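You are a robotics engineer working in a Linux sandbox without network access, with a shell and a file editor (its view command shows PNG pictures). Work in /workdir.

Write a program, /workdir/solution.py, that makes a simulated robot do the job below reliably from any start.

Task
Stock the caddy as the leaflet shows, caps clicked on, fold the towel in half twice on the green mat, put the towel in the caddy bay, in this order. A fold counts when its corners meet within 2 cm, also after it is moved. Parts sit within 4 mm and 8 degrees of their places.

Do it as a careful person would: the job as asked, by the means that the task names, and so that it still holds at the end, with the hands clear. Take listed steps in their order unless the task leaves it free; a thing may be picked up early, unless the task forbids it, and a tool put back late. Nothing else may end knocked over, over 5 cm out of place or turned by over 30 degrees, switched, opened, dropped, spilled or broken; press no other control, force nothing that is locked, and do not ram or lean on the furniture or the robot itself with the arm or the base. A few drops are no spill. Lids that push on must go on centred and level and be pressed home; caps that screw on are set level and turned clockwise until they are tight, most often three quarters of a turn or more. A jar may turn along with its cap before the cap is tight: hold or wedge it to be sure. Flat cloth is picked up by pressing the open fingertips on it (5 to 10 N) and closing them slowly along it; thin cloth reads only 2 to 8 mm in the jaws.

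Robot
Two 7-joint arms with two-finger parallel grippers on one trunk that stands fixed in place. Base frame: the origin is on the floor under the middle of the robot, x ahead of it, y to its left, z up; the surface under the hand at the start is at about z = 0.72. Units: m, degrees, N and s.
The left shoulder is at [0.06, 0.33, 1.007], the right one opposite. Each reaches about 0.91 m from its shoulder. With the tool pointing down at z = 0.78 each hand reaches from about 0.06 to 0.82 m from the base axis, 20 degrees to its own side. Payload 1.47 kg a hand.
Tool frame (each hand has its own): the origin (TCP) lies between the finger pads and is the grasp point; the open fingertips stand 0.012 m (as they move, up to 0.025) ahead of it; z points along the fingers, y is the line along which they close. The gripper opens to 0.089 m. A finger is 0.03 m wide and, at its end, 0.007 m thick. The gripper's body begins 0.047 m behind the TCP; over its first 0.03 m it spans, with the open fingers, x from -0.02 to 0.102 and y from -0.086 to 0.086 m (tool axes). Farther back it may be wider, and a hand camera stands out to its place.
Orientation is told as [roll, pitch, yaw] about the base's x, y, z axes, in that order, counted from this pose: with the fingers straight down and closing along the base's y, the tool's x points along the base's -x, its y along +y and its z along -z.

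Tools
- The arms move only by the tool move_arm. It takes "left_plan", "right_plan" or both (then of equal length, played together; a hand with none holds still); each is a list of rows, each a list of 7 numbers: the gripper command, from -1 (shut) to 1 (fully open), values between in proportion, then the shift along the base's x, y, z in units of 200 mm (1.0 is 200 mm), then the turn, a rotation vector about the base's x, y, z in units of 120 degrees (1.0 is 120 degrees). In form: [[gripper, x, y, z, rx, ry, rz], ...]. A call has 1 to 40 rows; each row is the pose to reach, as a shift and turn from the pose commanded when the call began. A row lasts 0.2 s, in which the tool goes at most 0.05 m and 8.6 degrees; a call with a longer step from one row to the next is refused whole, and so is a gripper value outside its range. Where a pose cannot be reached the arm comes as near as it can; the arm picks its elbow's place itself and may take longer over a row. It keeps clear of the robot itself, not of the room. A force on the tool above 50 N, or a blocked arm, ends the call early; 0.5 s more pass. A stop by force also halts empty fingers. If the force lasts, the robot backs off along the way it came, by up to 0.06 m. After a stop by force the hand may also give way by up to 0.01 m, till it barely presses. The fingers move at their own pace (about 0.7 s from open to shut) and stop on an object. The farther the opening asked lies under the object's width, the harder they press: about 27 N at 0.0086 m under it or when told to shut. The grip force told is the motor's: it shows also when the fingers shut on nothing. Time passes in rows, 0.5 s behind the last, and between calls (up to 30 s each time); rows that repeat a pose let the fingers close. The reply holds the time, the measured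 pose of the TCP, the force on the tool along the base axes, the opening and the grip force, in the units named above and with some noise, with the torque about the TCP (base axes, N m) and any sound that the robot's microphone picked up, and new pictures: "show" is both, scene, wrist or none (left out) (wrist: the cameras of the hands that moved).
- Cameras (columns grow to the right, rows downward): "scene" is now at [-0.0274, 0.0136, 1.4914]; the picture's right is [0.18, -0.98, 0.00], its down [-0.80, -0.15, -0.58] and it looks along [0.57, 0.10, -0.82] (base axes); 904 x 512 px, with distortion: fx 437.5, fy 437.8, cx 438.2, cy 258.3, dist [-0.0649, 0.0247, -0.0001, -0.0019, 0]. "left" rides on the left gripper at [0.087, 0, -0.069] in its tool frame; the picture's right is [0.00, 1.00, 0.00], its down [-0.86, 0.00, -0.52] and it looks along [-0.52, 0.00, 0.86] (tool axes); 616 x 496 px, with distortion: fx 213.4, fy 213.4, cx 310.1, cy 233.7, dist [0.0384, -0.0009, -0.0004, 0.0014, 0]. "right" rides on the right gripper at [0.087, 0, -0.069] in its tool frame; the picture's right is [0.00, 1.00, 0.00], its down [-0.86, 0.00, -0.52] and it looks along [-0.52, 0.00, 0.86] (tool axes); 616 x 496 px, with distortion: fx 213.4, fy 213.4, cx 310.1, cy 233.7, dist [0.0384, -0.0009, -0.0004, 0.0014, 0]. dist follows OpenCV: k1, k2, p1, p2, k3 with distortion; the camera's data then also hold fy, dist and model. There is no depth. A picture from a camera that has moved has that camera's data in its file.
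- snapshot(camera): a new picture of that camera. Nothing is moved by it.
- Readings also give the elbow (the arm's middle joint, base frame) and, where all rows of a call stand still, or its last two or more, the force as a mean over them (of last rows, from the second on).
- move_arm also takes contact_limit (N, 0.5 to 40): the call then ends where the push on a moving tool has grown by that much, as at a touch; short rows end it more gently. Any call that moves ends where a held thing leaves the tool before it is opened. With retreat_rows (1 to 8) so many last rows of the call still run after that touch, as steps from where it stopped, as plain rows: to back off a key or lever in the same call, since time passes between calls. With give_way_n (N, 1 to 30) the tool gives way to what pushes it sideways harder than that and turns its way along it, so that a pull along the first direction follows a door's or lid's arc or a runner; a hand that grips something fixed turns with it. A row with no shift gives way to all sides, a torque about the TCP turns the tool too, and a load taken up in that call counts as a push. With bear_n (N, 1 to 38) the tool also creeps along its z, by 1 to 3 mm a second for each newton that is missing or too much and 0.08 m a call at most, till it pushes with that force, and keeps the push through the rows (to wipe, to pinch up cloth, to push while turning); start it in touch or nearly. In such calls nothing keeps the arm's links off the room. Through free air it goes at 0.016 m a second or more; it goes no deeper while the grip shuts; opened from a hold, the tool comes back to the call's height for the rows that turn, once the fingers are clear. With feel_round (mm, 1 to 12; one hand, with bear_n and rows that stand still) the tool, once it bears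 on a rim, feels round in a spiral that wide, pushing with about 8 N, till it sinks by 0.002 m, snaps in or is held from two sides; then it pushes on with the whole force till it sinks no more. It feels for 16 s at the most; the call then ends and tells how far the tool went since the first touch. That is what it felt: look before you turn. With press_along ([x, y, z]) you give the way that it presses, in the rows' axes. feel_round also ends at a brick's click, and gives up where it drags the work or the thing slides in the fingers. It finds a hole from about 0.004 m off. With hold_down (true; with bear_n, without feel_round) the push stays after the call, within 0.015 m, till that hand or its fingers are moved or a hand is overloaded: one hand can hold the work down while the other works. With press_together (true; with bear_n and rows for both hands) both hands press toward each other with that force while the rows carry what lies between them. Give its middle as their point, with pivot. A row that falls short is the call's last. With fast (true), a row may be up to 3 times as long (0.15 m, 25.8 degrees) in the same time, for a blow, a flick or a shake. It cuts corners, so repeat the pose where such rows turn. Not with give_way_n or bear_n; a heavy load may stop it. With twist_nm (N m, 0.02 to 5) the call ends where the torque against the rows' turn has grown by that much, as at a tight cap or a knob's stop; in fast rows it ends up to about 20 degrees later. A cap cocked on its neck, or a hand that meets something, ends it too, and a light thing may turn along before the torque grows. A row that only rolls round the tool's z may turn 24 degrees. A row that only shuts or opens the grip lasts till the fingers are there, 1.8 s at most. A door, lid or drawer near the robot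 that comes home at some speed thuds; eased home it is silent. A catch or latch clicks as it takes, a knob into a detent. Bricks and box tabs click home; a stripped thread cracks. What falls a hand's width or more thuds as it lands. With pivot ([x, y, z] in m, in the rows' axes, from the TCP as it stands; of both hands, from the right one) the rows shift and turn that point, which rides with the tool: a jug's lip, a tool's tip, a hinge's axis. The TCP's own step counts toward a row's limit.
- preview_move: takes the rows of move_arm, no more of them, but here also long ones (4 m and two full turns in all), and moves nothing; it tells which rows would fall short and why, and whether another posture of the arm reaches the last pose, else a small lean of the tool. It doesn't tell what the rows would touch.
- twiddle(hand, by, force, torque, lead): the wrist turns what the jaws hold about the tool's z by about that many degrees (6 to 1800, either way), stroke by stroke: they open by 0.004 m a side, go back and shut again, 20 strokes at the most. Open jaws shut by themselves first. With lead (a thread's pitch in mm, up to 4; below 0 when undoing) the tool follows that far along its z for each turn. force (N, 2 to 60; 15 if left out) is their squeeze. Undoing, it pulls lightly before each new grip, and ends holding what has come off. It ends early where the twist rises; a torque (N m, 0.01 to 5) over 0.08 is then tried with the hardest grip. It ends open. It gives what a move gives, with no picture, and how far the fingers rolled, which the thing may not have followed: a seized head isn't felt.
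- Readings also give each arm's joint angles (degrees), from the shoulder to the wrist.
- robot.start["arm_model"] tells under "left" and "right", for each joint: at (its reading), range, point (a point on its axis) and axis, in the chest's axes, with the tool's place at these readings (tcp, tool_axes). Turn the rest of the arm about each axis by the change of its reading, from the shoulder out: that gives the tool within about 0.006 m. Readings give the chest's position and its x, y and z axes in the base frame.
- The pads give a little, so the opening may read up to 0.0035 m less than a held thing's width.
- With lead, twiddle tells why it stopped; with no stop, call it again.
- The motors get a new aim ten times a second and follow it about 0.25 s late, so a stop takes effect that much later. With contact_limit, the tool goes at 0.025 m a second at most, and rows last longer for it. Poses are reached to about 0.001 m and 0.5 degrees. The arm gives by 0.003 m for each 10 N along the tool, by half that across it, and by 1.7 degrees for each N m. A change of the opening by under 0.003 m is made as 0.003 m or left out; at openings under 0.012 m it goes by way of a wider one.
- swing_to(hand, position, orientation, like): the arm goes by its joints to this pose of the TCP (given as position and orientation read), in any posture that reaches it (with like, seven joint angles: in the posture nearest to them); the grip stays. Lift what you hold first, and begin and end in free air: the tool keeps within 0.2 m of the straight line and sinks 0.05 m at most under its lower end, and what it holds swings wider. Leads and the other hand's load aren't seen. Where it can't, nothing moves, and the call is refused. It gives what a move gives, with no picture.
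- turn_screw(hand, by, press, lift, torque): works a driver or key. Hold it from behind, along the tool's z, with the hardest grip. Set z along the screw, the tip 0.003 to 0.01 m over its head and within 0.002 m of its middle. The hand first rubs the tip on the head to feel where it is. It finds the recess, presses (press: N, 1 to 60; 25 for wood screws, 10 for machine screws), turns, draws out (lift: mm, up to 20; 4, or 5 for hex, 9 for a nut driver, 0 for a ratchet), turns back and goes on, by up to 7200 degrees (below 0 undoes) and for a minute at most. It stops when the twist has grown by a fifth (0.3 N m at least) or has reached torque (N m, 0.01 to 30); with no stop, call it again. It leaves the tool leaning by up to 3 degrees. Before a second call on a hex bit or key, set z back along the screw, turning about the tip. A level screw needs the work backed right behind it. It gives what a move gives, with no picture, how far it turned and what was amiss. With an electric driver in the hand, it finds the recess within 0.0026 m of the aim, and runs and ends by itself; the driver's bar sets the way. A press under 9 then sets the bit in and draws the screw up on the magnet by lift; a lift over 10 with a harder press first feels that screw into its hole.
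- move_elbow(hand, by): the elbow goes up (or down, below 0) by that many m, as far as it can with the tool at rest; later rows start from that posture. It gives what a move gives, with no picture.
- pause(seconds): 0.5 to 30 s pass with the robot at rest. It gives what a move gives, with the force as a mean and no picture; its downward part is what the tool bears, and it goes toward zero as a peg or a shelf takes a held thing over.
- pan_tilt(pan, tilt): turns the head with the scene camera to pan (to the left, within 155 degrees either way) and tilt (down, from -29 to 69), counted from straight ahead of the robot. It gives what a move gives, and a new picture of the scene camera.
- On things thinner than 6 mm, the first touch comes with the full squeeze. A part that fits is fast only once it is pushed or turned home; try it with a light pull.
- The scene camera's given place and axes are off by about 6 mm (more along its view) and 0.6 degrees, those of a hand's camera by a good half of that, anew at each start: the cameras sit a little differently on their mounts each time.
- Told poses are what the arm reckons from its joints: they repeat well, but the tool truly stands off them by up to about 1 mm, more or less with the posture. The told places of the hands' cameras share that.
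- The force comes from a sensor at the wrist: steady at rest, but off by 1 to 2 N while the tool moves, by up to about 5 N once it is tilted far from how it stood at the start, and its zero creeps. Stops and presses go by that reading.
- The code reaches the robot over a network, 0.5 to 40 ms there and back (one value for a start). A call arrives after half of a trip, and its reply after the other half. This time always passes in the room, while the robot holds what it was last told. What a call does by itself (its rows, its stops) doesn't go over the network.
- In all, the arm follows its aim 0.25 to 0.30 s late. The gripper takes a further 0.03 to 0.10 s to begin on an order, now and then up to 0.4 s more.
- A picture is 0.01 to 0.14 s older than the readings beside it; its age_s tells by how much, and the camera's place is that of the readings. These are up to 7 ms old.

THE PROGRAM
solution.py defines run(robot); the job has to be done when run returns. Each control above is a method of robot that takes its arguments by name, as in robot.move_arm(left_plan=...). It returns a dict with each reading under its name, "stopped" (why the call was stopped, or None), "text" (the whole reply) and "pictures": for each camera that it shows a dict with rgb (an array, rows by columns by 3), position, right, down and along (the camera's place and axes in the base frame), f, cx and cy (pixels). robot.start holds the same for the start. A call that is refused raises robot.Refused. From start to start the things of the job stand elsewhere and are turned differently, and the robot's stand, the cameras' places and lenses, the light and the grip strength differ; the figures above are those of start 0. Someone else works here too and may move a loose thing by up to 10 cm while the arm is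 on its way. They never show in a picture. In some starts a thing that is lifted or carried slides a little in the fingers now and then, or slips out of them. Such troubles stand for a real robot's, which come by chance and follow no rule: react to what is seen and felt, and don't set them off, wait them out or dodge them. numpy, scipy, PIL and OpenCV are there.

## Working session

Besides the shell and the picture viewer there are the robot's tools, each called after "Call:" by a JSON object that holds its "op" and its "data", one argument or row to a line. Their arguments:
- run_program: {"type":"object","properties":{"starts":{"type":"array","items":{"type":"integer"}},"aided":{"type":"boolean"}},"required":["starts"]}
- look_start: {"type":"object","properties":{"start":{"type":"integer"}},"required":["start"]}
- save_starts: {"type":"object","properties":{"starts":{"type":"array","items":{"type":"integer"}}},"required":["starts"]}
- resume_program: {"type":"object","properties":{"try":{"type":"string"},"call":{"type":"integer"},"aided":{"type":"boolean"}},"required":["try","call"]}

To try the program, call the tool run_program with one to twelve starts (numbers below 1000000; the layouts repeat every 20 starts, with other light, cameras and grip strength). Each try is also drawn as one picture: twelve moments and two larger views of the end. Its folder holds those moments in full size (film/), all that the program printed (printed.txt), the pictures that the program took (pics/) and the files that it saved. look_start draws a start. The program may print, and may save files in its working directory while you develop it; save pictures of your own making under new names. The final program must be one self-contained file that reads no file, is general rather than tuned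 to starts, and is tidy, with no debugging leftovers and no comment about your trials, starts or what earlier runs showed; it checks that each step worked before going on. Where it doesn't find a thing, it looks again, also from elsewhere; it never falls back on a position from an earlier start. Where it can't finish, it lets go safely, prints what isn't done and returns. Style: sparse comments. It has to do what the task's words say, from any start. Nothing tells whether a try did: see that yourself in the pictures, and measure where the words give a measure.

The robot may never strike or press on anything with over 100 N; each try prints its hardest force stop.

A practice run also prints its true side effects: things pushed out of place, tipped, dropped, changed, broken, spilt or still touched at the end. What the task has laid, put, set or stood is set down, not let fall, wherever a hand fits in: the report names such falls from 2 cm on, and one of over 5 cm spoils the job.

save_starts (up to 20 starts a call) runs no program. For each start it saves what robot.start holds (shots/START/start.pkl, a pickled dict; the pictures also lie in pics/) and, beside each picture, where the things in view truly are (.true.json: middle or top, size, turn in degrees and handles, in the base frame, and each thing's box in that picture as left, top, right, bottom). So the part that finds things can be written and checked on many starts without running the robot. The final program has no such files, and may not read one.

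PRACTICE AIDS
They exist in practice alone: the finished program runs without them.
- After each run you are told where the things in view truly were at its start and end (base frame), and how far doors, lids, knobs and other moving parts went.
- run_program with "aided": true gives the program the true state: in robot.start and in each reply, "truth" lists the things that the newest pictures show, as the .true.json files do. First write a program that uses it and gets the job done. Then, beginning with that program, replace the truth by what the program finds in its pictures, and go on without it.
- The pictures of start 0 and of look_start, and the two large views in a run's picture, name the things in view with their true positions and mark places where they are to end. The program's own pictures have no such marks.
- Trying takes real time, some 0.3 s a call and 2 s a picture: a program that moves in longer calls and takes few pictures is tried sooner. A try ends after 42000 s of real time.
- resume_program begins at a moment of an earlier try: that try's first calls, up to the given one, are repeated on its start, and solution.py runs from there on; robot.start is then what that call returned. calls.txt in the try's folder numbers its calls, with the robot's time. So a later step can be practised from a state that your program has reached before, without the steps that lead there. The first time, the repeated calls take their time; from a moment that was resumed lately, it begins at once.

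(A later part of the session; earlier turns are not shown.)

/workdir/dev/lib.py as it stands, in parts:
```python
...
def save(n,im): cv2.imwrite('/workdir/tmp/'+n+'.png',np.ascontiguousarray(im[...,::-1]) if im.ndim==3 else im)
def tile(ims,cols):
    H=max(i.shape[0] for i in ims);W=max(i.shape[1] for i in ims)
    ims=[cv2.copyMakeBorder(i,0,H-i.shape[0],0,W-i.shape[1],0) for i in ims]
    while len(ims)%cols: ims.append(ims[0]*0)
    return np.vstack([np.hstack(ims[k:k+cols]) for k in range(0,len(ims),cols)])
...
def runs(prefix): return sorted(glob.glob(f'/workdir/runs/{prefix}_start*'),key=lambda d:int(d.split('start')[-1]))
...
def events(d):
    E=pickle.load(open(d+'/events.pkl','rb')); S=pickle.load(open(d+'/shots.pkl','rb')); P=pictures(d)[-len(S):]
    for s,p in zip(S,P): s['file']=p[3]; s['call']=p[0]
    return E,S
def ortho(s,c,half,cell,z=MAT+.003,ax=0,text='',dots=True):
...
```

```bash
cd /workdir && cat src/00_head.py src/10_motion.py src/40_mat.py
```

```text
"""Stock the cleaning caddy, fold the towel twice on the mat and lay it in the caddy's bay."""
import functools
import itertools
import math

import cv2
import numpy as np
from scipy import ndimage, optimize, stats
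from scipy.spatial.transform import Rotation as Rot

TABLE = 0.72
MAT = TABLE + 0.002
HANDS = ('left', 'right')
SIDES = {'left': 1, 'right': -1}
FULL = 0.089
TOOL_AT_REST = np.diag([-1.0, 1.0, -1.0])
UP = np.array([0.0, 0.0, 1.0])


class Failed(Exception):
    """The job can't be finished."""


class Missed(Exception):
    """A step went wrong, but can be tried again after a fresh look."""


def unit(v):
    return np.asarray(v, float) / max(np.linalg.norm(v), 1e-12)


def at(xy, z):
    return np.array([xy[0], xy[1], z], float)


def heading(v):
    return math.degrees(math.atan2(v[1], v[0]))


def toward(angle):
    return np.array([math.cos(math.radians(angle)), math.sin(math.radians(angle))])


def wrap(angle):
    return (angle + 180) % 360 - 180


def turn2(angle):
    c, s = toward(angle)
    return np.array([[c, -s], [s, c]])


def attitude(yaw, pitch=0.0):
    return Rot.from_euler('xyz', [0, pitch, yaw], degrees=True)


def lean(tilt, direction):
    """Rotation that swings the fingers by tilt degrees toward a compass direction."""
    return Rot.from_rotvec(at(toward(direction - 90), 0) * math.radians(tilt))


def split(rot):
    """A hand's rotation as a lean (rotation vector) and a yaw."""
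    axis = rot.apply(UP)
    tilt = unit(np.cross(UP, axis)) * math.acos(np.clip(axis[2], -1, 1))
    return tilt, math.degrees((Rot.from_rotvec(-tilt) * rot).as_rotvec()[2])


# ---------------------------------------------------------------- cameras and arms

class View:
    """A picture with its camera; fix is the mounting error (shift, rotation vector), gap the hand's opening."""

    def __init__(self, picture, fix=np.zeros(6), gap=None):
        self.picture, self.fix, self.gap = picture, fix, gap
        self.rgb = picture['rgb']
        axes = np.array([picture['right'], picture['down'], picture['along']], float)
        self.pos = np.array(picture['position'], float) + fix[:3] @ axes
        self.axes = Rot.from_rotvec(fix[3:]).as_matrix() @ axes
        self.f = np.array([picture['f'], picture.get('fy', picture['f'])], float)
        self.centre = np.array([picture['cx'], picture['cy']], float)
        self.dist = np.array(picture.get('dist', np.zeros(5)), float)

    def with_fix(self, fix):
        return View(self.picture, fix, self.gap)

    def project(self, points):
        q = (np.asarray(points, float) - self.pos) @ self.axes.T
        depth = np.maximum(q[..., 2], 1e-6)
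        x, y = np.clip(q[..., 0] / depth, -2.2, 2.2), np.clip(q[..., 1] / depth, -2.2, 2.2)
        k1, k2, p1, p2, k3 = self.dist
        r2 = x * x + y * y
        gain = 1 + r2 * (k1 + r2 * (k2 + r2 * k3))
        return np.stack([x * gain + 2 * p1 * x * y + p2 * (r2 + 2 * x * x),
                         y * gain + 2 * p2 * x * y + p1 * (r2 + 2 * y * y)], -1) * self.f + self.centre

    def rays(self, pixels):
        pixels = np.asarray(pixels, float)
        lens = np.array([[self.f[0], 0, self.centre[0]], [0, self.f[1], self.centre[1]], [0, 0, 1]])
        flat = cv2.undistortPointsIter(pixels.reshape(-1, 1, 2), lens, self.dist, None, None, (3, 20, 1e-9))
        rays = np.c_[flat.reshape(-1, 2), np.ones(len(flat))] @ self.axes
        return (rays / np.linalg.norm(rays, axis=1)[:, None]).reshape(pixels.shape[:-1] + (3,))

    def on_level(self, pixels, z):
        rays = self.rays(pixels)
        return self.pos + rays * ((z - self.pos[2]) / rays[..., 2])[..., None]

    def sample(self, image, points, outside=0):
        uv = self.project(points).astype(np.float32)
        grid = uv.reshape(-1, uv.shape[-2], 2)
        values = cv2.remap(image, grid, None, cv2.INTER_LINEAR, borderValue=(outside,) * 4)
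        return values.reshape(uv.shape[:-1] + image.shape[2:])


class Chain:
    """Kinematics of one arm."""

    def __init__(self, model, chest):
        self.at = np.radians(model['at'])
        self.low, self.high = np.radians(model['range']).T
        self.points = np.array(model['point']) + chest
        self.axes = np.array([unit(a) for a in model['axis']])
        self.skews = np.array([np.cross(np.eye(3), a) for a in self.axes])
        self.tcp = np.array(model['tcp']) + chest
        self.tool = Rot.from_matrix(np.array(model['tool_axes']).T).as_matrix()
        self.shoulder = self.points[0]
        self.side = np.sign(self.shoulder[1])

    def forward(self, joints):
        rot, shift, points, axes = np.eye(3), np.zeros(3), [], []
        for axis, skew, point, angle in zip(self.axes, self.skews, self.points, joints - self.at):
            points.append(rot @ point + shift)
            axes.append(rot @ axis)
            step = np.eye(3) + math.sin(angle) * skew + (1 - math.cos(angle)) * skew @ skew
            shift = shift + rot @ (point - step @ point)
            rot = rot @ step
        return rot @ self.tcp + shift, rot @ self.tool, np.array(points), np.array(axes)

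    def wrist(self, pos, rot):
        return pos + rot.apply([0, 0, 0.245])

    def twist(self, pos, rot):
        """Rough angle of the last joint with the elbow up."""
        return wrap(180 + self.side * (split(rot)[1] - heading(self.wrist(pos, rot) - self.shoulder)))

    def posture(self, pos, rot, elbow=0.0, bent=30.0):
        """Joint angles for a pose with joint 3 held at elbow degrees, or None."""
        first = -self.side * heading(self.wrist(pos, rot) - self.shoulder)
        joints = np.radians([first - 0.8 * elbow, 30, elbow, 85, 0, 60, self.twist(pos, rot)])
        aim, free = rot.as_matrix() @ TOOL_AT_REST, [0, 1, 3, 4, 5, 6]
        for _ in range(30):
            tcp, tool, points, axes = self.forward(joints)
            error = np.r_[pos - tcp, 0.3 * cv2.Rodrigues(aim @ tool.T)[0].ravel()]
            if np.linalg.norm(error) < 3e-4:
                joints = np.degrees(joints)
                joints[6] = wrap(joints[6])
                inside = np.all((joints > np.degrees(self.low) + 6) & (joints < np.degrees(self.high) - 6))
                return joints if inside and joints[3] > bent else None
            jacobian = np.c_[np.cross(axes, tcp - points), 0.3 * axes].T[:, free]
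            step = jacobian.T @ np.linalg.solve(jacobian @ jacobian.T + 1e-4 * np.eye(6), error)
            joints[free] += step * min(1, 0.5 / np.abs(step).max())
        return None


class Arms:
    """Absolute moves on top of the robot's relative rows."""

    def __init__(self, robot):
        self.robot = robot
        self.reply = robot.start
        chest = np.array(self.reply['chest position'])
        self.chain = {h: Chain(robot.start['arm_model'][h], chest) for h in HANDS}
        self.gap = {h: FULL for h in HANDS}
        self.aim = {h: self.pose(h) for h in HANDS}
        self.fix = {name: np.zeros(6) for name in (*HANDS, 'scene')}
        self.short = False
        self.snaps = 0

    def pose(self, hand):
        return (np.array(self.reply[hand + '_position'], float),
                Rot.from_euler('xyz', self.reply[hand + '_orientation'], degrees=True))

    def force(self, hand):
        return np.array(self.reply[hand + '_force'], float)

    def opening(self, hand):
        return self.reply[hand + '_opening']

    def look(self, camera):
        picture = self.robot.snapshot(camera=camera)['pictures'][camera]
        return View(picture, self.fix[camera], self.opening(camera) if camera in HANDS else None)

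    def line(self, hand, pos=None, rot=None, gap=None, step=0.045, count=None, start=None):
        """Rows (position, rotation, gap) along a straight line, turning the way the wrist can."""
        pos0, rot0 = start[:2] if start else self.aim[hand]
        pos = pos0 if pos is None else np.array(pos, float)
        rot = rot0 if rot is None else rot
        gap = (start[2] if start else self.gap[hand]) if gap is None else gap
        (tilt0, yaw0), (tilt, yaw) = split(rot0), split(rot)
        chain = self.chain[hand]
        wanted = chain.side * (chain.twist(pos, rot) - chain.twist(pos0, rot0))
        turn = wrap(yaw - yaw0)
        if abs(turn) > 5:
            turn = wanted + wrap(turn - wanted)
        angle = math.hypot(turn, math.degrees(np.linalg.norm(tilt - tilt0)))
        count = max(count or 1, math.ceil(np.linalg.norm(pos - pos0) / step), math.ceil(angle / 7.5))
        return [(pos0 + (pos - pos0) * t, Rot.from_rotvec(tilt0 + (tilt - tilt0) * t) * attitude(yaw0 + turn * t), gap)
                for t in np.arange(1, count + 1) / count]

    def play(self, ways, **options):
        """Run the rows of one or both hands; True if all of them ran."""
        count = max(len(way) for way in ways.values())
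        ways = {h: list(way) + [way[-1]] * (count - len(way)) for h, way in ways.items()}
        first = 0
        while first < count:
            plans = {h: [[min(1.0, 2 * gap / FULL - 1), *((pos - self.aim[h][0]) / 0.2),
                          *(np.degrees((rot * self.aim[h][1].inv()).as_rotvec()) / 120)]
                         for pos, rot, gap in way[first:first + 40]] for h, way in ways.items()}
            size = min(next((i for i, row in enumerate(plan) if np.linalg.norm(row[4:]) > 1.4), len(plan))
                       for plan in plans.values())
            self.reply = self.robot.move_arm(
                **{h + '_plan': np.array(plan[:size]).tolist() for h, plan in plans.items()}, **options)
            first += size
            self.short = 'out of reach' in self.reply['text']
            self.snaps += 'snap' in self.reply['text'] or 'click' in self.reply['text']
            astray = self.short or bool(self.reply['stopped'])
            for h, way in ways.items():
                pos, rot, self.gap[h] = way[first - 1]
                drifted = np.linalg.norm(self.force(h)) < 2 and np.linalg.norm(self.pose(h)[0] - pos) > 0.002
                self.aim[h] = self.pose(h) if astray or drifted or 'bear_n' in options else (pos, rot)
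            if astray:
                return False
        return True

    def move(self, hand, pos=None, rot=None, gap=None, step=0.045, count=None, **options):
        return self.play({hand: self.line(hand, pos, rot, gap, step, count)}, **options)

    def swing(self, hand, pos, rot):
        """Go by the joints to a pose in free air, in a known posture."""
        postures = (self.chain[hand].posture(pos, rot, elbow) for elbow in (0, -20, 20))
        joints = next((joints for joints in postures if joints is not None), None)
        if joints is None:
            return False
        try:
            self.reply = self.robot.swing_to(hand=hand, position=[float(v) for v in pos], like=joints.tolist(),
                                             orientation=rot.as_euler('xyz', degrees=True).tolist())
        except self.robot.Refused:
            return False
        arrived = np.linalg.norm(self.pose(hand)[0] - pos) < 0.004 and not self.reply['stopped']
        self.aim[hand] = (np.array(pos, float), rot) if arrived else self.pose(hand)
        return arrived



# ---------------------------------------------------------------- the mat and the towel in pictures

class Mat:
    def __init__(self, x, y, yaw, depth, width):
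        self.xy, self.yaw, self.half = np.array([x, y], float), float(yaw), np.array([depth, width]) / 2

    def world(self, uv):
        return self.xy + np.asarray(uv, float) @ turn2(self.yaw).T

    def local(self, xy):
        return (np.asarray(xy, float) - self.xy) @ turn2(self.yaw)


def channels(view):
    return cv2.split(cv2.GaussianBlur(view.rgb.astype(np.float32), (0, 0), 0.7) + 1)


def green_map(view):
    r, g, b = channels(view)
    return ramp(g / r, 1.15, 1.3) * ramp(g / b, 0.9, 1.0) * ramp(g, 15, 25)


def yellow_map(view):
    r, g, b = channels(view)
    return ramp(b / np.minimum(r, g), 0.62, 0.42) * ramp(g / r, 1.3, 1.15) * ramp(g / r, 0.55, 0.62) * ramp(g, 20, 30)


def largest_patch(mask):
    labels, count = ndimage.label(mask)
    return labels == 1 + np.bincount(labels.ravel(), minlength=2)[1:].argmax() if count else mask


def spot_mat(view):
    """The mat's rough place in a picture of the table, or None."""
    grid = level_grid((0.6, 0.2), (0.4, 0.6), 0.004, MAT)
    green = largest_patch(ndimage.binary_opening(view.sample(green_map(view), grid) > 0.5, iterations=3))
    if green.sum() * 0.004 ** 2 < 0.05:
        return None
    centre, size, angle = cv2.minAreaRect(grid[green][:, :2].astype(np.float32))
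    quarter = round(angle / 90)
    return Mat(*centre, angle - 90 * quarter, *(size[::-1] if quarter % 2 else size))


def mat_rims(view, mat, reach):
    """Pixels on the mat's edges, each with its edge's outward normal in the mat's axes."""
    grey, green = log_grey(view), green_map(view)
    offsets = np.linspace(-reach, reach, 25)
    pixels, normals = [], []
    for normal in np.array([(1, 0), (0, 1), (-1, 0), (0, -1)]):
        line = (normal + np.linspace(-0.95, 0.95, 40)[:, None] * normal[::-1]) * mat.half
        inner, outer = (view.sample(grey, lifted(mat.world(line[:, None] + (offsets + d)[:, None] * normal), MAT), 9)
                        for d in (-0.001, 0.001))
        offset, strength = peak_offsets(np.exp(outer) - np.exp(inner), offsets)
        rim = line + offset[:, None] * normal
        keep = (strength > 12) & (outer.max(1) < 8) & (view.sample(green, lifted(mat.world(rim - 0.006 * normal), MAT)) > 0.5)
        rim = view.project(lifted(mat.world(rim), MAT))
        keep &= in_sight(view, rim)
        pixels.append(rim[keep])
        normals.append(np.tile(normal, (keep.sum(), 1)))
    return np.vstack(pixels), np.vstack(normals)


def fit_mat(views, mat):
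    """Refine the mat and the mounting errors of the cameras in views {camera: [view, ...]} together."""
    prior = np.concatenate([[*mat.xy, mat.yaw, *(2 * mat.half)], *(seen[0].fix for seen in views.values())])
    spread = np.array([0.03, 0.03, 5, 0.03, 0.03] + [0.005, 0.005, 0.005, 0.009, 0.009, 0.009] * len(views))

    def unpack(values):
        return Mat(*values[:5]), [view.with_fix(fix) for fix, seen in zip(values[5:].reshape(-1, 6), views.values())
                                  for view in seen]

    def misfit(values, rims):
        mat, fixed = unpack(values)
        errors = [(mat.local(view.on_level(pixels, MAT)[:, :2]) * normals).sum(1) - np.abs(normals) @ mat.half
                  for view, (pixels, normals) in zip(fixed, rims) if len(pixels)]
        return np.concatenate([*errors, (values - prior) / spread * 0.001])

    state = prior
    for reach in (0.03, 0.012, 0.005, 0.003):
        mat, fixed = unpack(state)
        rims = [mat_rims(view, mat, reach) for view in fixed]
        state = optimize.least_squares(misfit, state, args=(rims,), loss='cauchy', f_scale=reach / 4, x_scale=spread,
                                       max_nfev=15).x
    return Mat(*state[:5]), dict(zip(views, state[5:].reshape(-1, 6)))


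def towel_in(view, centre, half, cell, z=MAT + 0.002):
    grid = level_grid(centre, half, cell, z)
    mask = (view.sample(yellow_map(view), grid) > 0.5) & in_sight(view, view.project(grid))
    return Outline(grid[largest_patch(ndimage.binary_opening(mask))][:, :2], cell, view.pos - z * UP)


class Outline:
    """The points of a level that the towel covers, as seen from eye (with its height over that level)."""

    def __init__(self, points, cell, eye):
        if len(points) * cell ** 2 < 2e-4:
            raise Missed('the towel is not where it was')
        self.points, self.cell, self.eye = points, cell, eye
        self.area = len(points) * cell ** 2

    def near(self, point, radius):
        return self.points[np.linalg.norm(self.points - point, axis=1) < radius]

    def angle(self, tip):
        """The angle that the cloth fills round a point."""
        return 360 * len(self.near(tip, 0.04)) * self.cell ** 2 / (math.pi * 0.04 ** 2)

    def tip(self, inward):
        """The outermost point against a compass direction, and the direction in which the cloth lies from it."""
        points = self.points
        for _ in range(2):
            depth = points @ toward(inward)
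            tip = points[depth < depth.min() + 0.004].mean(0)
            tip += toward(inward) * (depth.min() - tip @ toward(inward))
            points = self.near(tip, 0.045)
            inward += np.clip(wrap(heading(points.mean(0) - tip) - inward), -20, 20) if len(points) else 0
        return tip, inward

    def corner(self, outward):
        """The corner of the box round the last 3 cm of cloth toward a compass direction."""
        axes = turn2(outward - 45)
        coords = self.points @ axes
        return axes @ coords[(coords > coords[coords.sum(1).argmax()] - 0.03).all(1)].max(0)

    def quad(self, axis, thick):
        """The figure of four straight edges that fits a towel so thick, lying roughly along a compass direction."""
        axis += (cv2.minAreaRect(self.points.astype(np.float32))[2] - axis + 45) % 90 - 45
        lines = []
        for normal in (axis + turn for turn in (0, 90, 180, 270)):
            out, along = (self.points @ turn2(normal)).T
            bins = np.linspace(*(along.min() + np.ptp(along) * np.array([0.12, 0.88])), 13)
            rim = [out[(along >= a) & (along < b)].max(initial=out.min()) for a, b in zip(bins, bins[1:])]
            slope, offset = stats.siegelslopes(rim, (bins[1:] + bins[:-1]) / 2)
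            offset -= thick * max(0, offset + slope * bins[6] - self.eye[:2] @ toward(normal)) / self.eye[2]
            lines.append((*(toward(normal) - np.clip(slope, -0.5, 0.5) * toward(normal + 90)),
                          offset + (slope - np.clip(slope, -0.5, 0.5)) * bins[6]))
        return Quad(np.array([np.linalg.solve(both[:, :2], both[:, 2]) for both in np.stack([lines, np.roll(lines, -1, 0)], 1)]), self)


class Quad:
    """Corners in the order front left, back left, back right, front right; the front is along the axis."""

    def __init__(self, corners, outline):
        self.corners, self.outline = corners, outline
        self.sides = np.linalg.norm(corners - np.roll(corners, -1, 0), axis=1)
        self.front, self.back = corners[[0, 3]], corners[[1, 2]]
        self.axis = heading(self.front.mean(0) - self.back.mean(0))

    def fits(self, lengths, widths, most_skew=0.035, most_gap=0.025):
        """Whether it is a rectangle with its sides in these ranges, filled to its corners."""
        skew = np.ptp(np.linalg.norm(self.corners[:2] - self.corners[2:], axis=1))
        gaps = [np.linalg.norm(self.outline.points - corner, axis=1).min() for corner in self.corners]
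        filled = self.outline.area / max(cv2.contourArea(self.corners.astype(np.float32)), 1e-6)
        log('   quad', self.corners.round(3).tolist(), 'sides', self.sides.round(3), 'skew %.3f' % skew, 'gaps', np.round(gaps, 3), 'filled %.3f' % filled)
        return (all(low < side < high for side, (low, high) in zip(self.sides, (lengths, widths) * 2))
                and skew < most_skew and max(gaps) < most_gap and abs(filled - 1.02) < 0.08)


def seam(view, centre, direction):
    """How plainly an edge that lies on more cloth runs in about a compass direction near a point."""
    grey, yellow, best = np.log(view.rgb[..., :2].astype(np.float32).mean(2) + 6), yellow_map(view), 0.0
    for angle in direction + np.arange(-18, 19, 2):
        grid = lifted(centre + level_grid((0, 0), 0.11, 0.0015, 0)[..., :2] @ turn2(angle).T, MAT + 0.003)
        inside = ndimage.minimum_filter(view.sample(yellow, grid) > 0.5, (41, 11), mode='constant')
        shade = ndimage.uniform_filter1d(view.sample(grey, grid), 41, axis=0)
        best = max(best, (np.minimum(np.roll(shade, 2, 1), np.roll(shade, -2, 1)) - shade)[inside].max(initial=0))
    return best
```

```bash
cd /workdir && cat dev/dbg.py dev/common.py dev/mks.sh dev/res.py; cat runs/043_start248/log.txt | cut -c1-220 | head -80
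```

```text
# ---- dev only
import pickle, time
def note(a, h, tag=''):
    r = a.reply
    keep = [l[:170] for l in r['text'].split('\n') if not l.startswith(('left_', 'right_', 'chest', 'head', 'time', 'left joints', 'right joints', 'stopped in row'))]
    log(tag, "t", r['time_s'], f"{r[h + '_position']} {r[h + '_orientation']} F{r[h + '_force']} o{r[h + '_opening']} g{r[h + '_grip_force']} q{[round(v) for v in r[h + '_joint angles']]}", 'STOP' if r['stopped'] else '', keep or '')
def truth(r):
    return {t['name']: t for t in r.get('truth', [])}
def tw(r):
    t = truth(r).get('towel')
    if t:
        c = np.array(t['own_corners'])
        log("   towel", t['own_corners'], 'open', t['lies_open'], 'top', t['top_z'], 'sides', np.round(np.linalg.norm(c - np.roll(c, 1, 0), axis=1), 3))
        return c
def brief(a, h, tag):
    r = a.reply
    log(f"{tag} {h[0]} t{r['time_s']} z{r[h+'_position'][2]} F{r[h+'_force']} o{r[h+'_opening']} g{r[h+'_grip_force']}", [l[:110] for l in r['text'].split('\n') if not l.startswith(('left_', 'right_', 'chest', 'head', 'time', 'left joints', 'right joints', 'stops so'))] or '')
def park(a, h):
    a.swing(h, np.array([0.3, a.chain[h].side * 0.55, 1.05]), attitude(180))
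def corners(a, cam='scene'):
    return tw(a.robot.snapshot(camera=cam))
MODEL = {'left': {'at': [31.41, -6.32, -2.9, 120.87, -0.37, 65.41, -151.31], 'range': [[-175.0, 175.0], [-116.0, 118.0], [-175.0, 175.0], [-3.0, 181.0], [-175.0, 175.0], [-95.0, 178.0], [-175.0, 175.0]], 'point': [[0.06, 0.33, 0.0], [0.06, 0.33, 0.0], [0.0325, 0.3468, 0.2912], [0.0783, 0.3219, 0.297], [0.3801, 0.1574, 0.2251], [0.3801, 0.1574, 0.2251], [0.4469, 0.1209, 0.1281]], 'axis': [[0.0, 0.0, -1.0], [0.5212, 0.8534, 0.0], [0.0939, -0.0573, -0.9939], [0.4777, 0.8785, -0.0056], [-0.7979, 0.4365, 0.4157], [0.48, 0.8773, 0.0002], [-0.0005, 0.0, 1.0]], 'slides': [False, False, False, False, False, False, False], 'tcp': [0.4469, 0.1209, -0.0217], 'tool_axes': [[-1.0, 0.0, -0.0005], [0.0, 1.0, 0.0], [0.0005, 0.0, -1.0]]}, 'right': {'at': [80.16, -31.32, -48.12, 124.14, -23.24, 78.9, -138.75], 'range': [[-175.0, 175.0], [-116.0, 118.0], [-175.0, 175.0], [-3.0, 181.0], [-175.0, 175.0], [-95.0, 178.0], [-175.0, 175.0]], 'point': [[0.06, -0.33, 0.0], [0.06, -0.33, 0.0], [0.034, -0.4801, 0.2503], [0.0776, -0.4573, 0.2685], [0.3607, -0.2496, 0.2726], [0.3607, -0.2496, 0.2726], [0.4179, -0.1995, 0.1756]], 'axis': [[0.0, 0.0, 1.0], [-0.9853, 0.171, 0.0], [-0.0889, -0.5122, 0.8543], [-0.5489, 0.7408, 0.3871], [0.7378, 0.6471, -0.1922], [-0.6594, 0.7518, -0.0002], [0.0003, 0.0, -1.0]], 'slides': [False, False, False, False, False, False, False], 'tcp': [0.4179, -0.1995, 0.0258], 'tool_axes': [[-1.0, -0.0001, -0.0003], [-0.0001, 1.0, 0.0], [0.0003, 0.0, -1.0]]}}
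LOG = []
def log(*args):
    with open('log.txt', 'a') as f: print(*args, file=f)
def resumed(robot):
    robot.start.setdefault('arm_model', MODEL)
    a = Arms(robot)
    for h in HANDS:
        a.gap[h] = 0 if a.opening(h) < 0.012 else a.opening(h)
    return a
def hands_resumed(a):
    H = Hands(a)
    for h in HANDS:
        r = a.aim[h][1]; nose = wrap(split(r)[1] + 180)
        f = lambda v: (r.inv() * lean(v[2], v[0] + 90) * attitude(v[0] + 180, v[1])).as_rotvec()
        H.bearing[h] = tuple(optimize.least_squares(f, [nose, 0, 0]).x.round(1))
    return H

_play = Arms.play
def _logged(self, ways, **options):
    ok = _play(self, ways, **options)
    if not ok and 'as much as was asked' not in self.reply['text'] or 'thud' in self.reply['text']: log('   !!', self.reply['time_s'], [l[:200] for l in self.reply['text'].split('\n') if not l.startswith(('left_', 'right_', 'chest', 'head', 'time', 'left joints', 'right joints', 'stops so'))], [[round(v) for v in self.reply[h + '_joint angles']] for h in ways])
    return ok
Arms.play = _logged
_swing = Arms.swing
def _swung(self, hand, pos, rot):
    ok = _swing(self, hand, pos, rot)
    if not ok: log('   !! swing failed', hand, np.round(pos, 3), rot.as_euler('xyz', degrees=True).round())
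    return ok
Arms.swing = _swung

NAMES={'air duster can':'can','wipes pot':'pot','blue spray bottle':'blue bottle','green spray bottle':'green bottle','swab tube':'swab tube','keyboard brush':'brush','label remover bottle':'remover','blue spray cap':'blue cap','green spray cap':'green cap','red spray cap':'red cap','teal pot lid':'lid'}
TRUE = {}
SHOTS = []
def _look(self, camera):
    r = dict(self.robot.snapshot(camera=camera), time_s=self.reply.get('time_s', 0))
    for n, t in truth(r).items():
        n = NAMES.get(n, n); old = TRUE.get(n)
        if old and 'centre' in t and n != 'towel' and np.linalg.norm(np.subtract(t['centre'], old['centre'])) > 0.004 and n != TRUE.get('held'):
            log('  ## MOVED', n, old['centre'], '->', t['centre'], 'tilt', t.get('tilt'), 'yaw', old['yaw'], t['yaw'], 'between', old['t'], r['time_s'])
        TRUE[n] = dict(t, t=r['time_s'])
    TRUE['now'] = r['time_s']
    p = r['pictures'][camera]
    SHOTS.append(dict(camera=camera, t=r['time_s'], fix=self.fix[camera].copy(), truth=truth(r), gap=self.opening(camera) if camera in HANDS else None,
                      pose={h: (self.pose(h)[0], self.pose(h)[1].as_matrix()) for h in HANDS}))
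    pickle.dump(SHOTS, open('shots.pkl', 'wb'))
    return View(p, self.fix[camera], self.opening(camera) if camera in HANDS else None)
Arms.look = _look
def off(body):
    t = TRUE.get(body.name)
    if not t: return 'no truth'
    e = (body.point(body.shape.height / 2) - t['centre']) * 1000
    return f"[{e[0]:.1f} {e[1]:.1f} {e[2]:.1f} tilt {t['tilt']}{'' if t['t'] == TRUE['now'] else ' OLD'}]"

_pick = Stocker.pick
def _picked(self, body, *args):
    TRUE['held'] = None
    _pick(self, body, *args)
    TRUE['held'] = body.name
Stocker.pick = _picked

def spread_of(a, tag, cam='scene'):
    t = truth(a.robot.snapshot(camera=cam)).get('towel')
    if not t: return log(tag, 'no towel')
    c = np.array(t['own_corners']); d = c[:, None] - c[None]
    log(tag, 'mean', c.mean(0).round(3), 'rel', ((c - c.mean(0)) * 1000).round().astype(int).tolist(), 'max xy %.0f 3d %.0f' % (1000 * np.linalg.norm(d[..., :2], axis=2).max(), 1000 * np.linalg.norm(d, axis=2).max()), 'open', t['lies_open'], 'top', t['top_z'], 'o', a.opening('left'), a.opening('right'))
    return c
def start2(robot):
    a = resumed(robot); T = Towel(a); H = T.hands = hands_resumed(a)
    T.mat = Mat(0.5603, 0.2494, 0, 0.46, 0.40)
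    a.fix.update(scene=np.array([0.0047, -0.0034, 0.0051, -0.0057, -0.0015, -0.0062]), left=np.array([0.0003, -0.0017, -0.0097, -0.0023, 0.006, 0.0031]), right=np.array([-0.0016, -0.0012, 0.0016, 0.0023, -0.0071, 0.0023]))
    return a, T, H

def own():
    t = TRUE.get('towel')
    return np.array(t['own_corners']) if t else None
def nearest(p):
    c = own()
    if c is None: return ''
    d = np.linalg.norm(c[:, :2] - p, axis=1); return f'true corner {d.argmin()} at {1000 * d.min():.0f} z {c[d.argmin(), 2]}'
def folded(folds):
    c = own()
    if c is None: return
    d = 1000 * np.linalg.norm(c[:, None] - c[None], axis=2)
    log('   true', c.round(3).tolist(), 'open', TRUE['towel']['lies_open'], 'top', TRUE['towel']['top_z'], 'DIST', np.sort(d[np.triu_indices(4, 1)]).round().astype(int).tolist())
def stocked(caddy):
    s = Stocker.__new__(Stocker); s.caddy, s.bodies = caddy, {}
    for n in ORDER: s.bodies[n] = s.seat(n)
    return list(s.bodies.values())

import traceback, os
_advance = Towel.advance
STATES = []
def _adv(self):
    STATES.append(dict(t=self.arms.reply['time_s'], mat=[*self.mat.xy, self.mat.yaw, *(2 * self.mat.half)], caddy=[*self.caddy.xy, self.caddy.yaw],
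                       fix={k: v.tolist() for k, v in self.arms.fix.items()}, folds=self.folds))
    pickle.dump(STATES, open('states.pkl', 'wb'))
    return _advance(self)
Towel.advance = _adv
def coin(n=2): return os.urandom(1)[0] % n
def towel_only(robot):
    a = Arms(robot); H = Hands(a)
    H.park('left')
    S = Stocker(a, H)
    S.survey()
    T = truth(robot.start); bodies = []
    for n, t in T.items():
        if n in NAMES: bodies.append(Body(NAMES[n], at(t['centre'], TABLE)))
    log('STOCKED', a.reply['time_s'])
    a.move('right', at(a.aim['right'][0], 1.0), gap=FULL)
    H.park('right')
    try:
        Towel(a, H, S.caddy, bodies).stow()
    except Failed as e:
        log('FAILED', e)
    except Exception:
        log(traceback.format_exc()); print('CRASH in towel')
    a.look('scene'); log('END', a.reply['time_s']); folded(2)
#!/bin/bash
cd /workdir; cat src/[0-8]*.py dev/dbg.py dev/common.py "$@" > solution.py; python3 -c "import ast;ast.parse(open('solution.py').read())"; python3 -m pyflakes solution.py 2>/dev/null | grep undefined; wc -l solution.py

RES = {502.1: ([0.5604, 0.2497, -0.1443, 0.4599, 0.3998], [0.6442, -0.1692, 1.902], {'left': [0.0009, -0.0021, 0.0005, 0.0052, 0.0026, -0.004], 'right': [-0.0007, 0.0012, 0.0053, 0.0055, 0.0054, -0.0041], 'scene': [-0.0007, -0.0063, 0.0027, -0.0004, -0.0038, 0.0024]}),
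       504.5: ([0.6094, 0.1496, 0.0384, 0.4591, 0.3992], [0.7016, -0.3037, 2.5645], {'left': [-0.0014, -0.0026, -0.0007, -0.0046, -0.0102, 0.0074], 'right': [0.001, -0.0008, 0.003, -0.004, 0.0004, 0.0023], 'scene': [0.0015, 0.0003, -0.0066, 0.0059, -0.0064, -0.0016]}),
       479.0: ([0.5601, 0.2492, -0.2475, 0.4571, 0.3975], [0.6379, -0.1643, 2.258], {'left': [0.002, -0.0014, 0.0024, 0.0019, 0.0046, 0.0025], 'right': [0.003, -0.0021, 0.0023, 0.0027, 0.0103, -0.0049], 'scene': [-0.0067, -0.0063, 0.012, 0.0114, -0.0096, -0.0074]}),
       606.6: ([0.5597, 0.1995, -0.4284, 0.4599, 0.3998], [0.6467, -0.2066, -1.8425], {'left': [0.0003, -0.0008, 0.0022, 0.0001, -0.0014, -0.0035], 'right': [0.0027, 0.001, 0.0, 0.0012, -0.0005, -0.0049], 'scene': [0.0009, 0.0042, -0.0065, 0.0075, -0.0149, -0.0168]}),
       480.3: ([0.6086, 0.3007, 0.0012, 0.4575, 0.3985], [0.7119, -0.1067, 0.4819], {'left': [0.0027, -0.0028, 0.0001, 0.0017, 0.0025, -0.0024], 'right': [0.0032, -0.0027, 0.0041, 0.0034, -0.0072, 0.0034], 'scene': [-0.0001, -0.0034, 0.0051, 0.002, -0.0045, -0.0113]})}
def resume_towel(robot, key=None):
    a = resumed(robot); H = hands_resumed(a); H.parked = set() if key else set(HANDS)
    mat, caddy, fix = RES[key or min(RES, key=lambda t: abs(t - robot.start['time_s']))]
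    a.fix.update({k: np.array(v) for k, v in fix.items()})
    caddy = Caddy(*caddy)
    T = Towel(a, H, caddy, stocked(caddy)); T.mat = Mat(*mat); T.folds = 1
    return a, H, T
def guarded(f):
    def run(robot):
        try: f(robot)
        except Exception:
            log(traceback.format_exc()); print('CRASH')
    return run
def rel(a, tag, cam='scene', axis=CREASE):
    """true corners relative to the lowest one, along the strip / across it / up, in mm"""
    a.look(cam); c = own()
    d = c - c[c[:, 2].argmin()]; order = np.argsort(c[:, 2])
    r = np.c_[d[:, :2] @ turn2(axis), d[:, 2]] * 1000; D = 1000 * np.linalg.norm(c[:, None] - c[None], axis=2)
    log(f"{tag:10s} t{a.reply['time_s']}", c[order[0]].round(3), {int(k): r[k].round().astype(int).tolist() for k in order[1:]}, 'max %.0f' % D.max(), 'top', TRUE['towel']['top_z'], 'o', a.opening('left'), a.opening('right'))
    return c
caddy [ 0.6367 -0.1642] 3.02 0.8795610070228577 0.5405895691609978 [-0.0031, 0.0008, -0.0053, 0.0122, -0.005, 0.011] 24.9
 found can [-1.9 1.2 0.5 tilt 0] [0. 0. 1.] 0.9
 found green bottle [-0.7 -1.2 0.0 tilt 0] [0. 0. 1.] 0.9
 found pot [-4.7 -6.0 0.0 tilt 0] [0. 0. 1.] 0.77
 inspected pot [-0.5 0.4 0.0 tilt 0] [0. 0. 1.] 1.0
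plan pot pitch 0 foot [0.    0.    0.063] -150 -150 [ 0.716 -0.3    0.725] [0. 0. 1.]
  seen [1.3 0.8 0.0 tilt 0] 0.38 0.47 53.7
  seen [0.9 0.4 0.0 tilt 0] 0.4 0.64 54.5
   foot over goal [ 1.1  0.2 10.9]
   felt r t82.5 z0.7965 F[-0.5, 3.3, 7.0] o0.0487 g22.2 ['the right tool went since the first touch: [0.0051, -0.0023, -0.0026]']
   foot over goal [ 6.1 -1.7  8.3]
plan can pitch 30 foot [-0.054  0.     0.104] -165 -165 [ 0.712 -0.23   0.725] [0. 0. 1.]
  ## MOVED cleaning caddy [0.638, -0.165, 0.738] -> [0.646, -0.164, 0.738] tilt 0 yaw -88.0 -89.0 between 54.5 88.9
  ## MOVED pot [0.443, -0.32, 0.761] -> [0.721, -0.302, 0.766] tilt 0 yaw -26.0 -26.0 between 54.5 88.9
  seen [-0.1 -1.6 0.5 tilt 0] 0.39 0.93 88.9
  seen [0.1 -1.6 0.5 tilt 0] 0.41 0.93 89.7
   foot over goal [ 1.4  0.2 31.2]
   felt r t120.1 z0.8722 F[-1.1, 1.6, 6.7] o0.0521 g27.3 ['the right tool went since the first touch: [0.0015, 0.0059, -0.0014]']
   foot over goal [ 2.   6.7 29.9]
   foot over goal [ 0.2 -0.5  2. ]
MISSED the can did not go in
  ## MOVED cleaning caddy [0.646, -0.164, 0.738] -> [0.642, -0.157, 0.738] tilt 0 yaw -89.0 -88.0 between 89.7 133.7
  ## MOVED pot [0.721, -0.302, 0.766] -> [0.719, -0.295, 0.766] tilt 0 yaw -26.0 -26.0 between 89.7 133.7
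 found can [-7.1 5.6 0.5 tilt 0] [0. 0. 1.] 0.85
 found green bottle [-0.9 -1.0 0.0 tilt 0] [0. 0. 1.] 0.95
plan can pitch 30 foot [-0.054  0.     0.104] -165 -165 [ 0.712 -0.23   0.725] [0. 0. 1.]
  seen [-0.1 -0.8 0.5 tilt 0] 0.46 0.92 147.2
  seen [-0.1 -1.4 0.5 tilt 0] 0.41 0.93 148.1
   foot over goal [ 1.2 -0.8 30.7]
   !! 176.7 ['the right tool went since the first touch: [0.0035, -0.0043, -0.0291]', 'stopped in row 3 (right hand): it sank and bears again, or is held from two sides; the commanded pose is now the measured one'] [[-8,
   felt r t176.7 z0.8438 F[-0.2, -0.5, -0.1] o0.0515 g23.0 ['the right tool went since the first touch: [0.0035, -0.0043, -0.0291]', 'stopped in row 3 (right hand): it sank and bears again, or is held from two sides; the
   foot over goal [ 3.  -4.7  1.5]
plan lid pitch -15 foot [0.005 0.    0.029] -105 -105 [ 0.716 -0.3    0.796] [0. 0. 1.]
  ## MOVED cleaning caddy [0.642, -0.157, 0.738] -> [0.636, -0.167, 0.738] tilt 0 yaw -88.0 -91.0 between 148.1 183.2
  ## MOVED can [0.367, -0.003, 0.8] -> [0.708, -0.236, 0.806] tilt 0 yaw 124.0 123.0 between 148.1 183.2
  ## MOVED pot [0.719, -0.295, 0.766] -> [0.707, -0.308, 0.766] tilt 0 yaw -26.0 -28.0 between 148.1 183.2
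  seen [-0.1 0.6 0.5 tilt 0] 0.55 0.65 183.2
  seen [-0.3 0.6 0.5 tilt 0] 0.55 0.65 184.0
   foot over goal [ 1.   0.3 11.1]
   felt r t211.3 z0.8352 F[-1.6, -1.5, 9.4] o0.0487 g22.0 ['the right tool went since the first touch: [-0.0041, 0.0036, -0.0008]']
   foot over goal [-3.   3.9 10.4]
   foot over goal [-0.3  0.4 -0.4]
MISSED the lid did not go in
 found blue bottle [-0.3 -0.6 0.0 tilt 0] [0. 0. 1.] 0.98
 found green bottle [-0.9 -1.0 0.0 tilt 0] [0. 0. 1.] 0.87
plan lid pitch -15 foot [0.005 0.    0.029] -105 -105 [ 0.716 -0.3    0.796] [0. 0. 1.]
  seen [0.3 0.4 0.5 tilt 0] 0.56 0.67 238.6
  seen [0.5 0.4 0.5 tilt 0] 0.55 0.64 239.4
   foot over goal [ 1.2 -0.2 11.7]
   felt r t266.4 z0.8365 F[-1.0, 1.6, 8.3] o0.0487 g21.8 ['the right tool went since the first touch: [0.0044, 0.0039, -0.0003]']
   foot over goal [ 5.7  4.  11.7]
   foot over goal [ 0.2 -1.   0.2]
MISSED the lid did not go in
 found blue bottle [-0.3 -0.6 0.0 tilt 0] [0. 0. 1.] 0.95
 found green bottle [-0.9 -1.2 0.0 tilt 0] [0. 0. 1.] 0.81
 inspected green bottle [-0.1 0.2 0.0 tilt 0] [0. 0. 1.] 1.09
 inspected lid [0.5 0.1 2.4 tilt 0] [ 0.57 -0.36  0.74] 1.27
plan lid pitch -135 foot [-0.003  0.     0.016] -193.62433154879542 -180.0 [0.395 0.081 0.747] [-1.  0.  0.]
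  seen [1.5 -1.9 2.4 tilt 0] 0.55 0.64 318.4
  seen [1.0 -1.9 2.4 tilt 0] 0.55 0.62 319.2
   !! 323.9 ['stopped in row 1 (right hand): the held thing left the tool; the commanded pose is now the measured one'] [[-47, 4, 53, 155, -26, 34, 76]]
MISSED the fingers did not get the lid
  ## MOVED lid [0.349, -0.314, 0.728] -> [0.344, -0.319, 0.728] tilt 0 yaw -28.0 -31.0 between 319.2 330.1
 found blue bottle [-0.3 -0.6 0.0 tilt 0] [0. 0. 1.] 0.99
 found green bottle [-1.1 -1.0 0.0 tilt 0] [0. 0. 1.] 0.88
 inspected lid [-0.6 -0.9 1.7 tilt 0] [ 0.39 -0.52  0.77] 1.26
plan lid pitch -135 foot [-0.003  0.     0.016] -223.1671971800989 -180.0 [0.395 0.081 0.747] [-1.  0.  0.]
  seen [-0.6 -2.4 1.7 tilt 0] 0.43 0.14 355.6
  seen [-0.6 -2.4 1.7 tilt 0] 0.43 0.16 356.4
   foot over goal [-0.9 -0.7 -1.5]
 inspected lid [-0.7 -0.0 0.5 tilt 0] [0. 0. 1.] 1.18
plan lid pitch 0 foot [0.    0.    0.026] -135 -135 [ 0.716 -0.3    0.796] [0. 0. 1.]
  seen [0.3 -0.0 0.5 tilt 0] 0.51 0.9 383.9
  seen [-0.1 -0.2 0.5 tilt 0] 0.51 0.91 384.7
   foot over goal [ 1.4  0.7 10.3]
   !! 414.7 ['the right tool went since the first touch: [-0.0007, 0.004, -0.0061]', 'stopped in row 3 (right hand): it sank and bears again, or is held from two sides; the commanded pose is now the measured one'] [[-15,
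   felt r t414.7 z0.8244 F[-0.8, -0.8, 0.7] o0.0496 g25.1 ['the right tool went since the first touch: [-0.0007, 0.004, -0.0061]', 'stopped in row 3 (right hand): it sank and bears again, or is held from two sides; the c
   foot over goal [1.  4.7 2.7]
    pushed [ 0.7  0.3 -0.2] [-9.5 -0.3 46.9] 0
    pushed [0.9 0.  0. ] [-10.   -2.   47.3] 0
```

```bash
cd /workdir
cat dev/t43b.py; cat dev/lib.py; ls runs | tail -30 | tr '\n' ' '
```

```text
exec(open('/workdir/dev/lib.py').read())
ims=[]
for d in runs(sys.argv[1]):
    E,S=events(d); steps=[e for e in E if e['tag']=='step']
    for k,e in enumerate(steps):
        if k and e['folds']==0 and e['towel']['lies_open']>.45:
            ims.append(ortho(S[e['shot']],e['towel']['centre'],.25,.0022,text=f"{d[-3:]} {e['t']:.0f} o{e['towel']['lies_open']}"))
print(len(ims)); save('a',tile(ims,8))
import glob,pickle,json,sys,os,time,re
for _f in sorted(glob.glob('/workdir/src/[0-8]*.py')): exec(compile(open(_f).read(),_f,'exec'))
def save(n,im): cv2.imwrite('/workdir/tmp/'+n+'.png',np.ascontiguousarray(im[...,::-1]) if im.ndim==3 else im)
def tile(ims,cols):
    H=max(i.shape[0] for i in ims);W=max(i.shape[1] for i in ims)
    ims=[cv2.copyMakeBorder(i,0,H-i.shape[0],0,W-i.shape[1],0) for i in ims]
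    while len(ims)%cols: ims.append(ims[0]*0)
    return np.vstack([np.hstack(ims[k:k+cols]) for k in range(0,len(ims),cols)])
def load(path):
    p=json.load(open(path[:-4]+'.json')); p['rgb']=cv2.imread(path)[...,::-1].copy(); return p
def runs(prefix): return sorted(glob.glob(f'/workdir/runs/{prefix}_start*'),key=lambda d:int(d.split('start')[-1]))
NAMES={'air duster can':'can','wipes pot':'pot','blue spray bottle':'blue bottle','green spray bottle':'green bottle','swab tube':'swab tube','keyboard brush':'brush','label remover bottle':'remover','blue spray cap':'blue cap','green spray cap':'green cap','red spray cap':'red cap','teal pot lid':'lid'}
def shots(d):
    S=pickle.load(open(d+'/shots.pkl','rb')); P=[f for f in sorted(glob.glob(d+'/pics/*.png')) if not os.path.basename(f).startswith('000_')]
    for s,f in zip(S,P): s['file']=f; s['T']={NAMES.get(n,n):t for n,t in s['truth'].items()}
    return S
def view_of(s): return View(load(s['file']),s['fix'],s['gap'])
def pictures(d):
    """(call, time, camera, file) of each snapshot of a run"""
    calls=[l.split() for l in open(d+'/calls.txt') if l[0].isdigit()]
    fs=sorted((f for f in glob.glob(d+'/pics/*.png') if not os.path.basename(f).startswith('000_')),key=lambda f:int(os.path.basename(f).split('_')[0]))
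    snaps=[c for c in calls if c[3]=='snapshot'][-len(fs):]
    return [(int(c[0]),float(c[1]),f.split('_')[-1][:-4],f) for c,f in zip(snaps,fs)]
def events(d):
    E=pickle.load(open(d+'/events.pkl','rb')); S=pickle.load(open(d+'/shots.pkl','rb')); P=pictures(d)[-len(S):]
    for s,p in zip(S,P): s['file']=p[3]; s['call']=p[0]
    return E,S
def ortho(s,c,half,cell,z=MAT+.003,ax=0,text='',dots=True):
    v=view_of(s); c=np.array(c[:2]); g=lifted(c+level_grid((0,0),half,cell,0)[...,:2]@turn2(ax).T,z)[::-1,::-1]
    im=v.sample(v.rgb,g).copy(); t=s['truth'].get('towel')
    def px(q):
        u=(v.on_level(v.project(q),z)[:2]-c)@turn2(ax); return int((half-u[1])/cell),int((half-u[0])/cell)
    if t and dots:
        for q,col in zip(np.array(t['own_corners']),[(255,0,0),(0,0,255),(255,0,255),(0,0,0)]): cv2.circle(im,px(q),2,col,-1)
    cv2.putText(im,text,(2,12),0,.42,(255,255,255),1); ortho.px=px
    return im
036_start220 036_start221 036_start222 036_start223 036_start225 036_start226 036_start228 036_start229 036_start230 036_start231 036_start234 036_start237 037_start202 038_start202 039_start202 040_start202 041_start202 042_start202 043_start240 043_start241 043_start242 043_start243 043_start244 043_start245 043_start246 043_start247 043_start248 043_start250 043_start251 043_start257 
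```

```bash
cd /workdir && cat > dev/t44.py <<'EOF'
exec(open('/workdir/dev/lib.py').read())
ims=[]
for d in runs('043'):
    try: E,S=events(d)
    except Exception: continue
    steps=[e for e in E if e['tag']=='step']
    for k,e in enumerate(steps):
        if k and e['folds']==0 and e['towel']['lies_open']>.45:
            ims.append(ortho(S[e['shot']],e['towel']['centre'],.24,.0013,text=f"{d[-3:]} {e['t']:.0f} o{e['towel']['lies_open']} top{e['towel']['top_z']}")); break
print(len(ims)); save('a',tile(ims,4))
EOF
python3 dev/t44.py
```

```text
12
```

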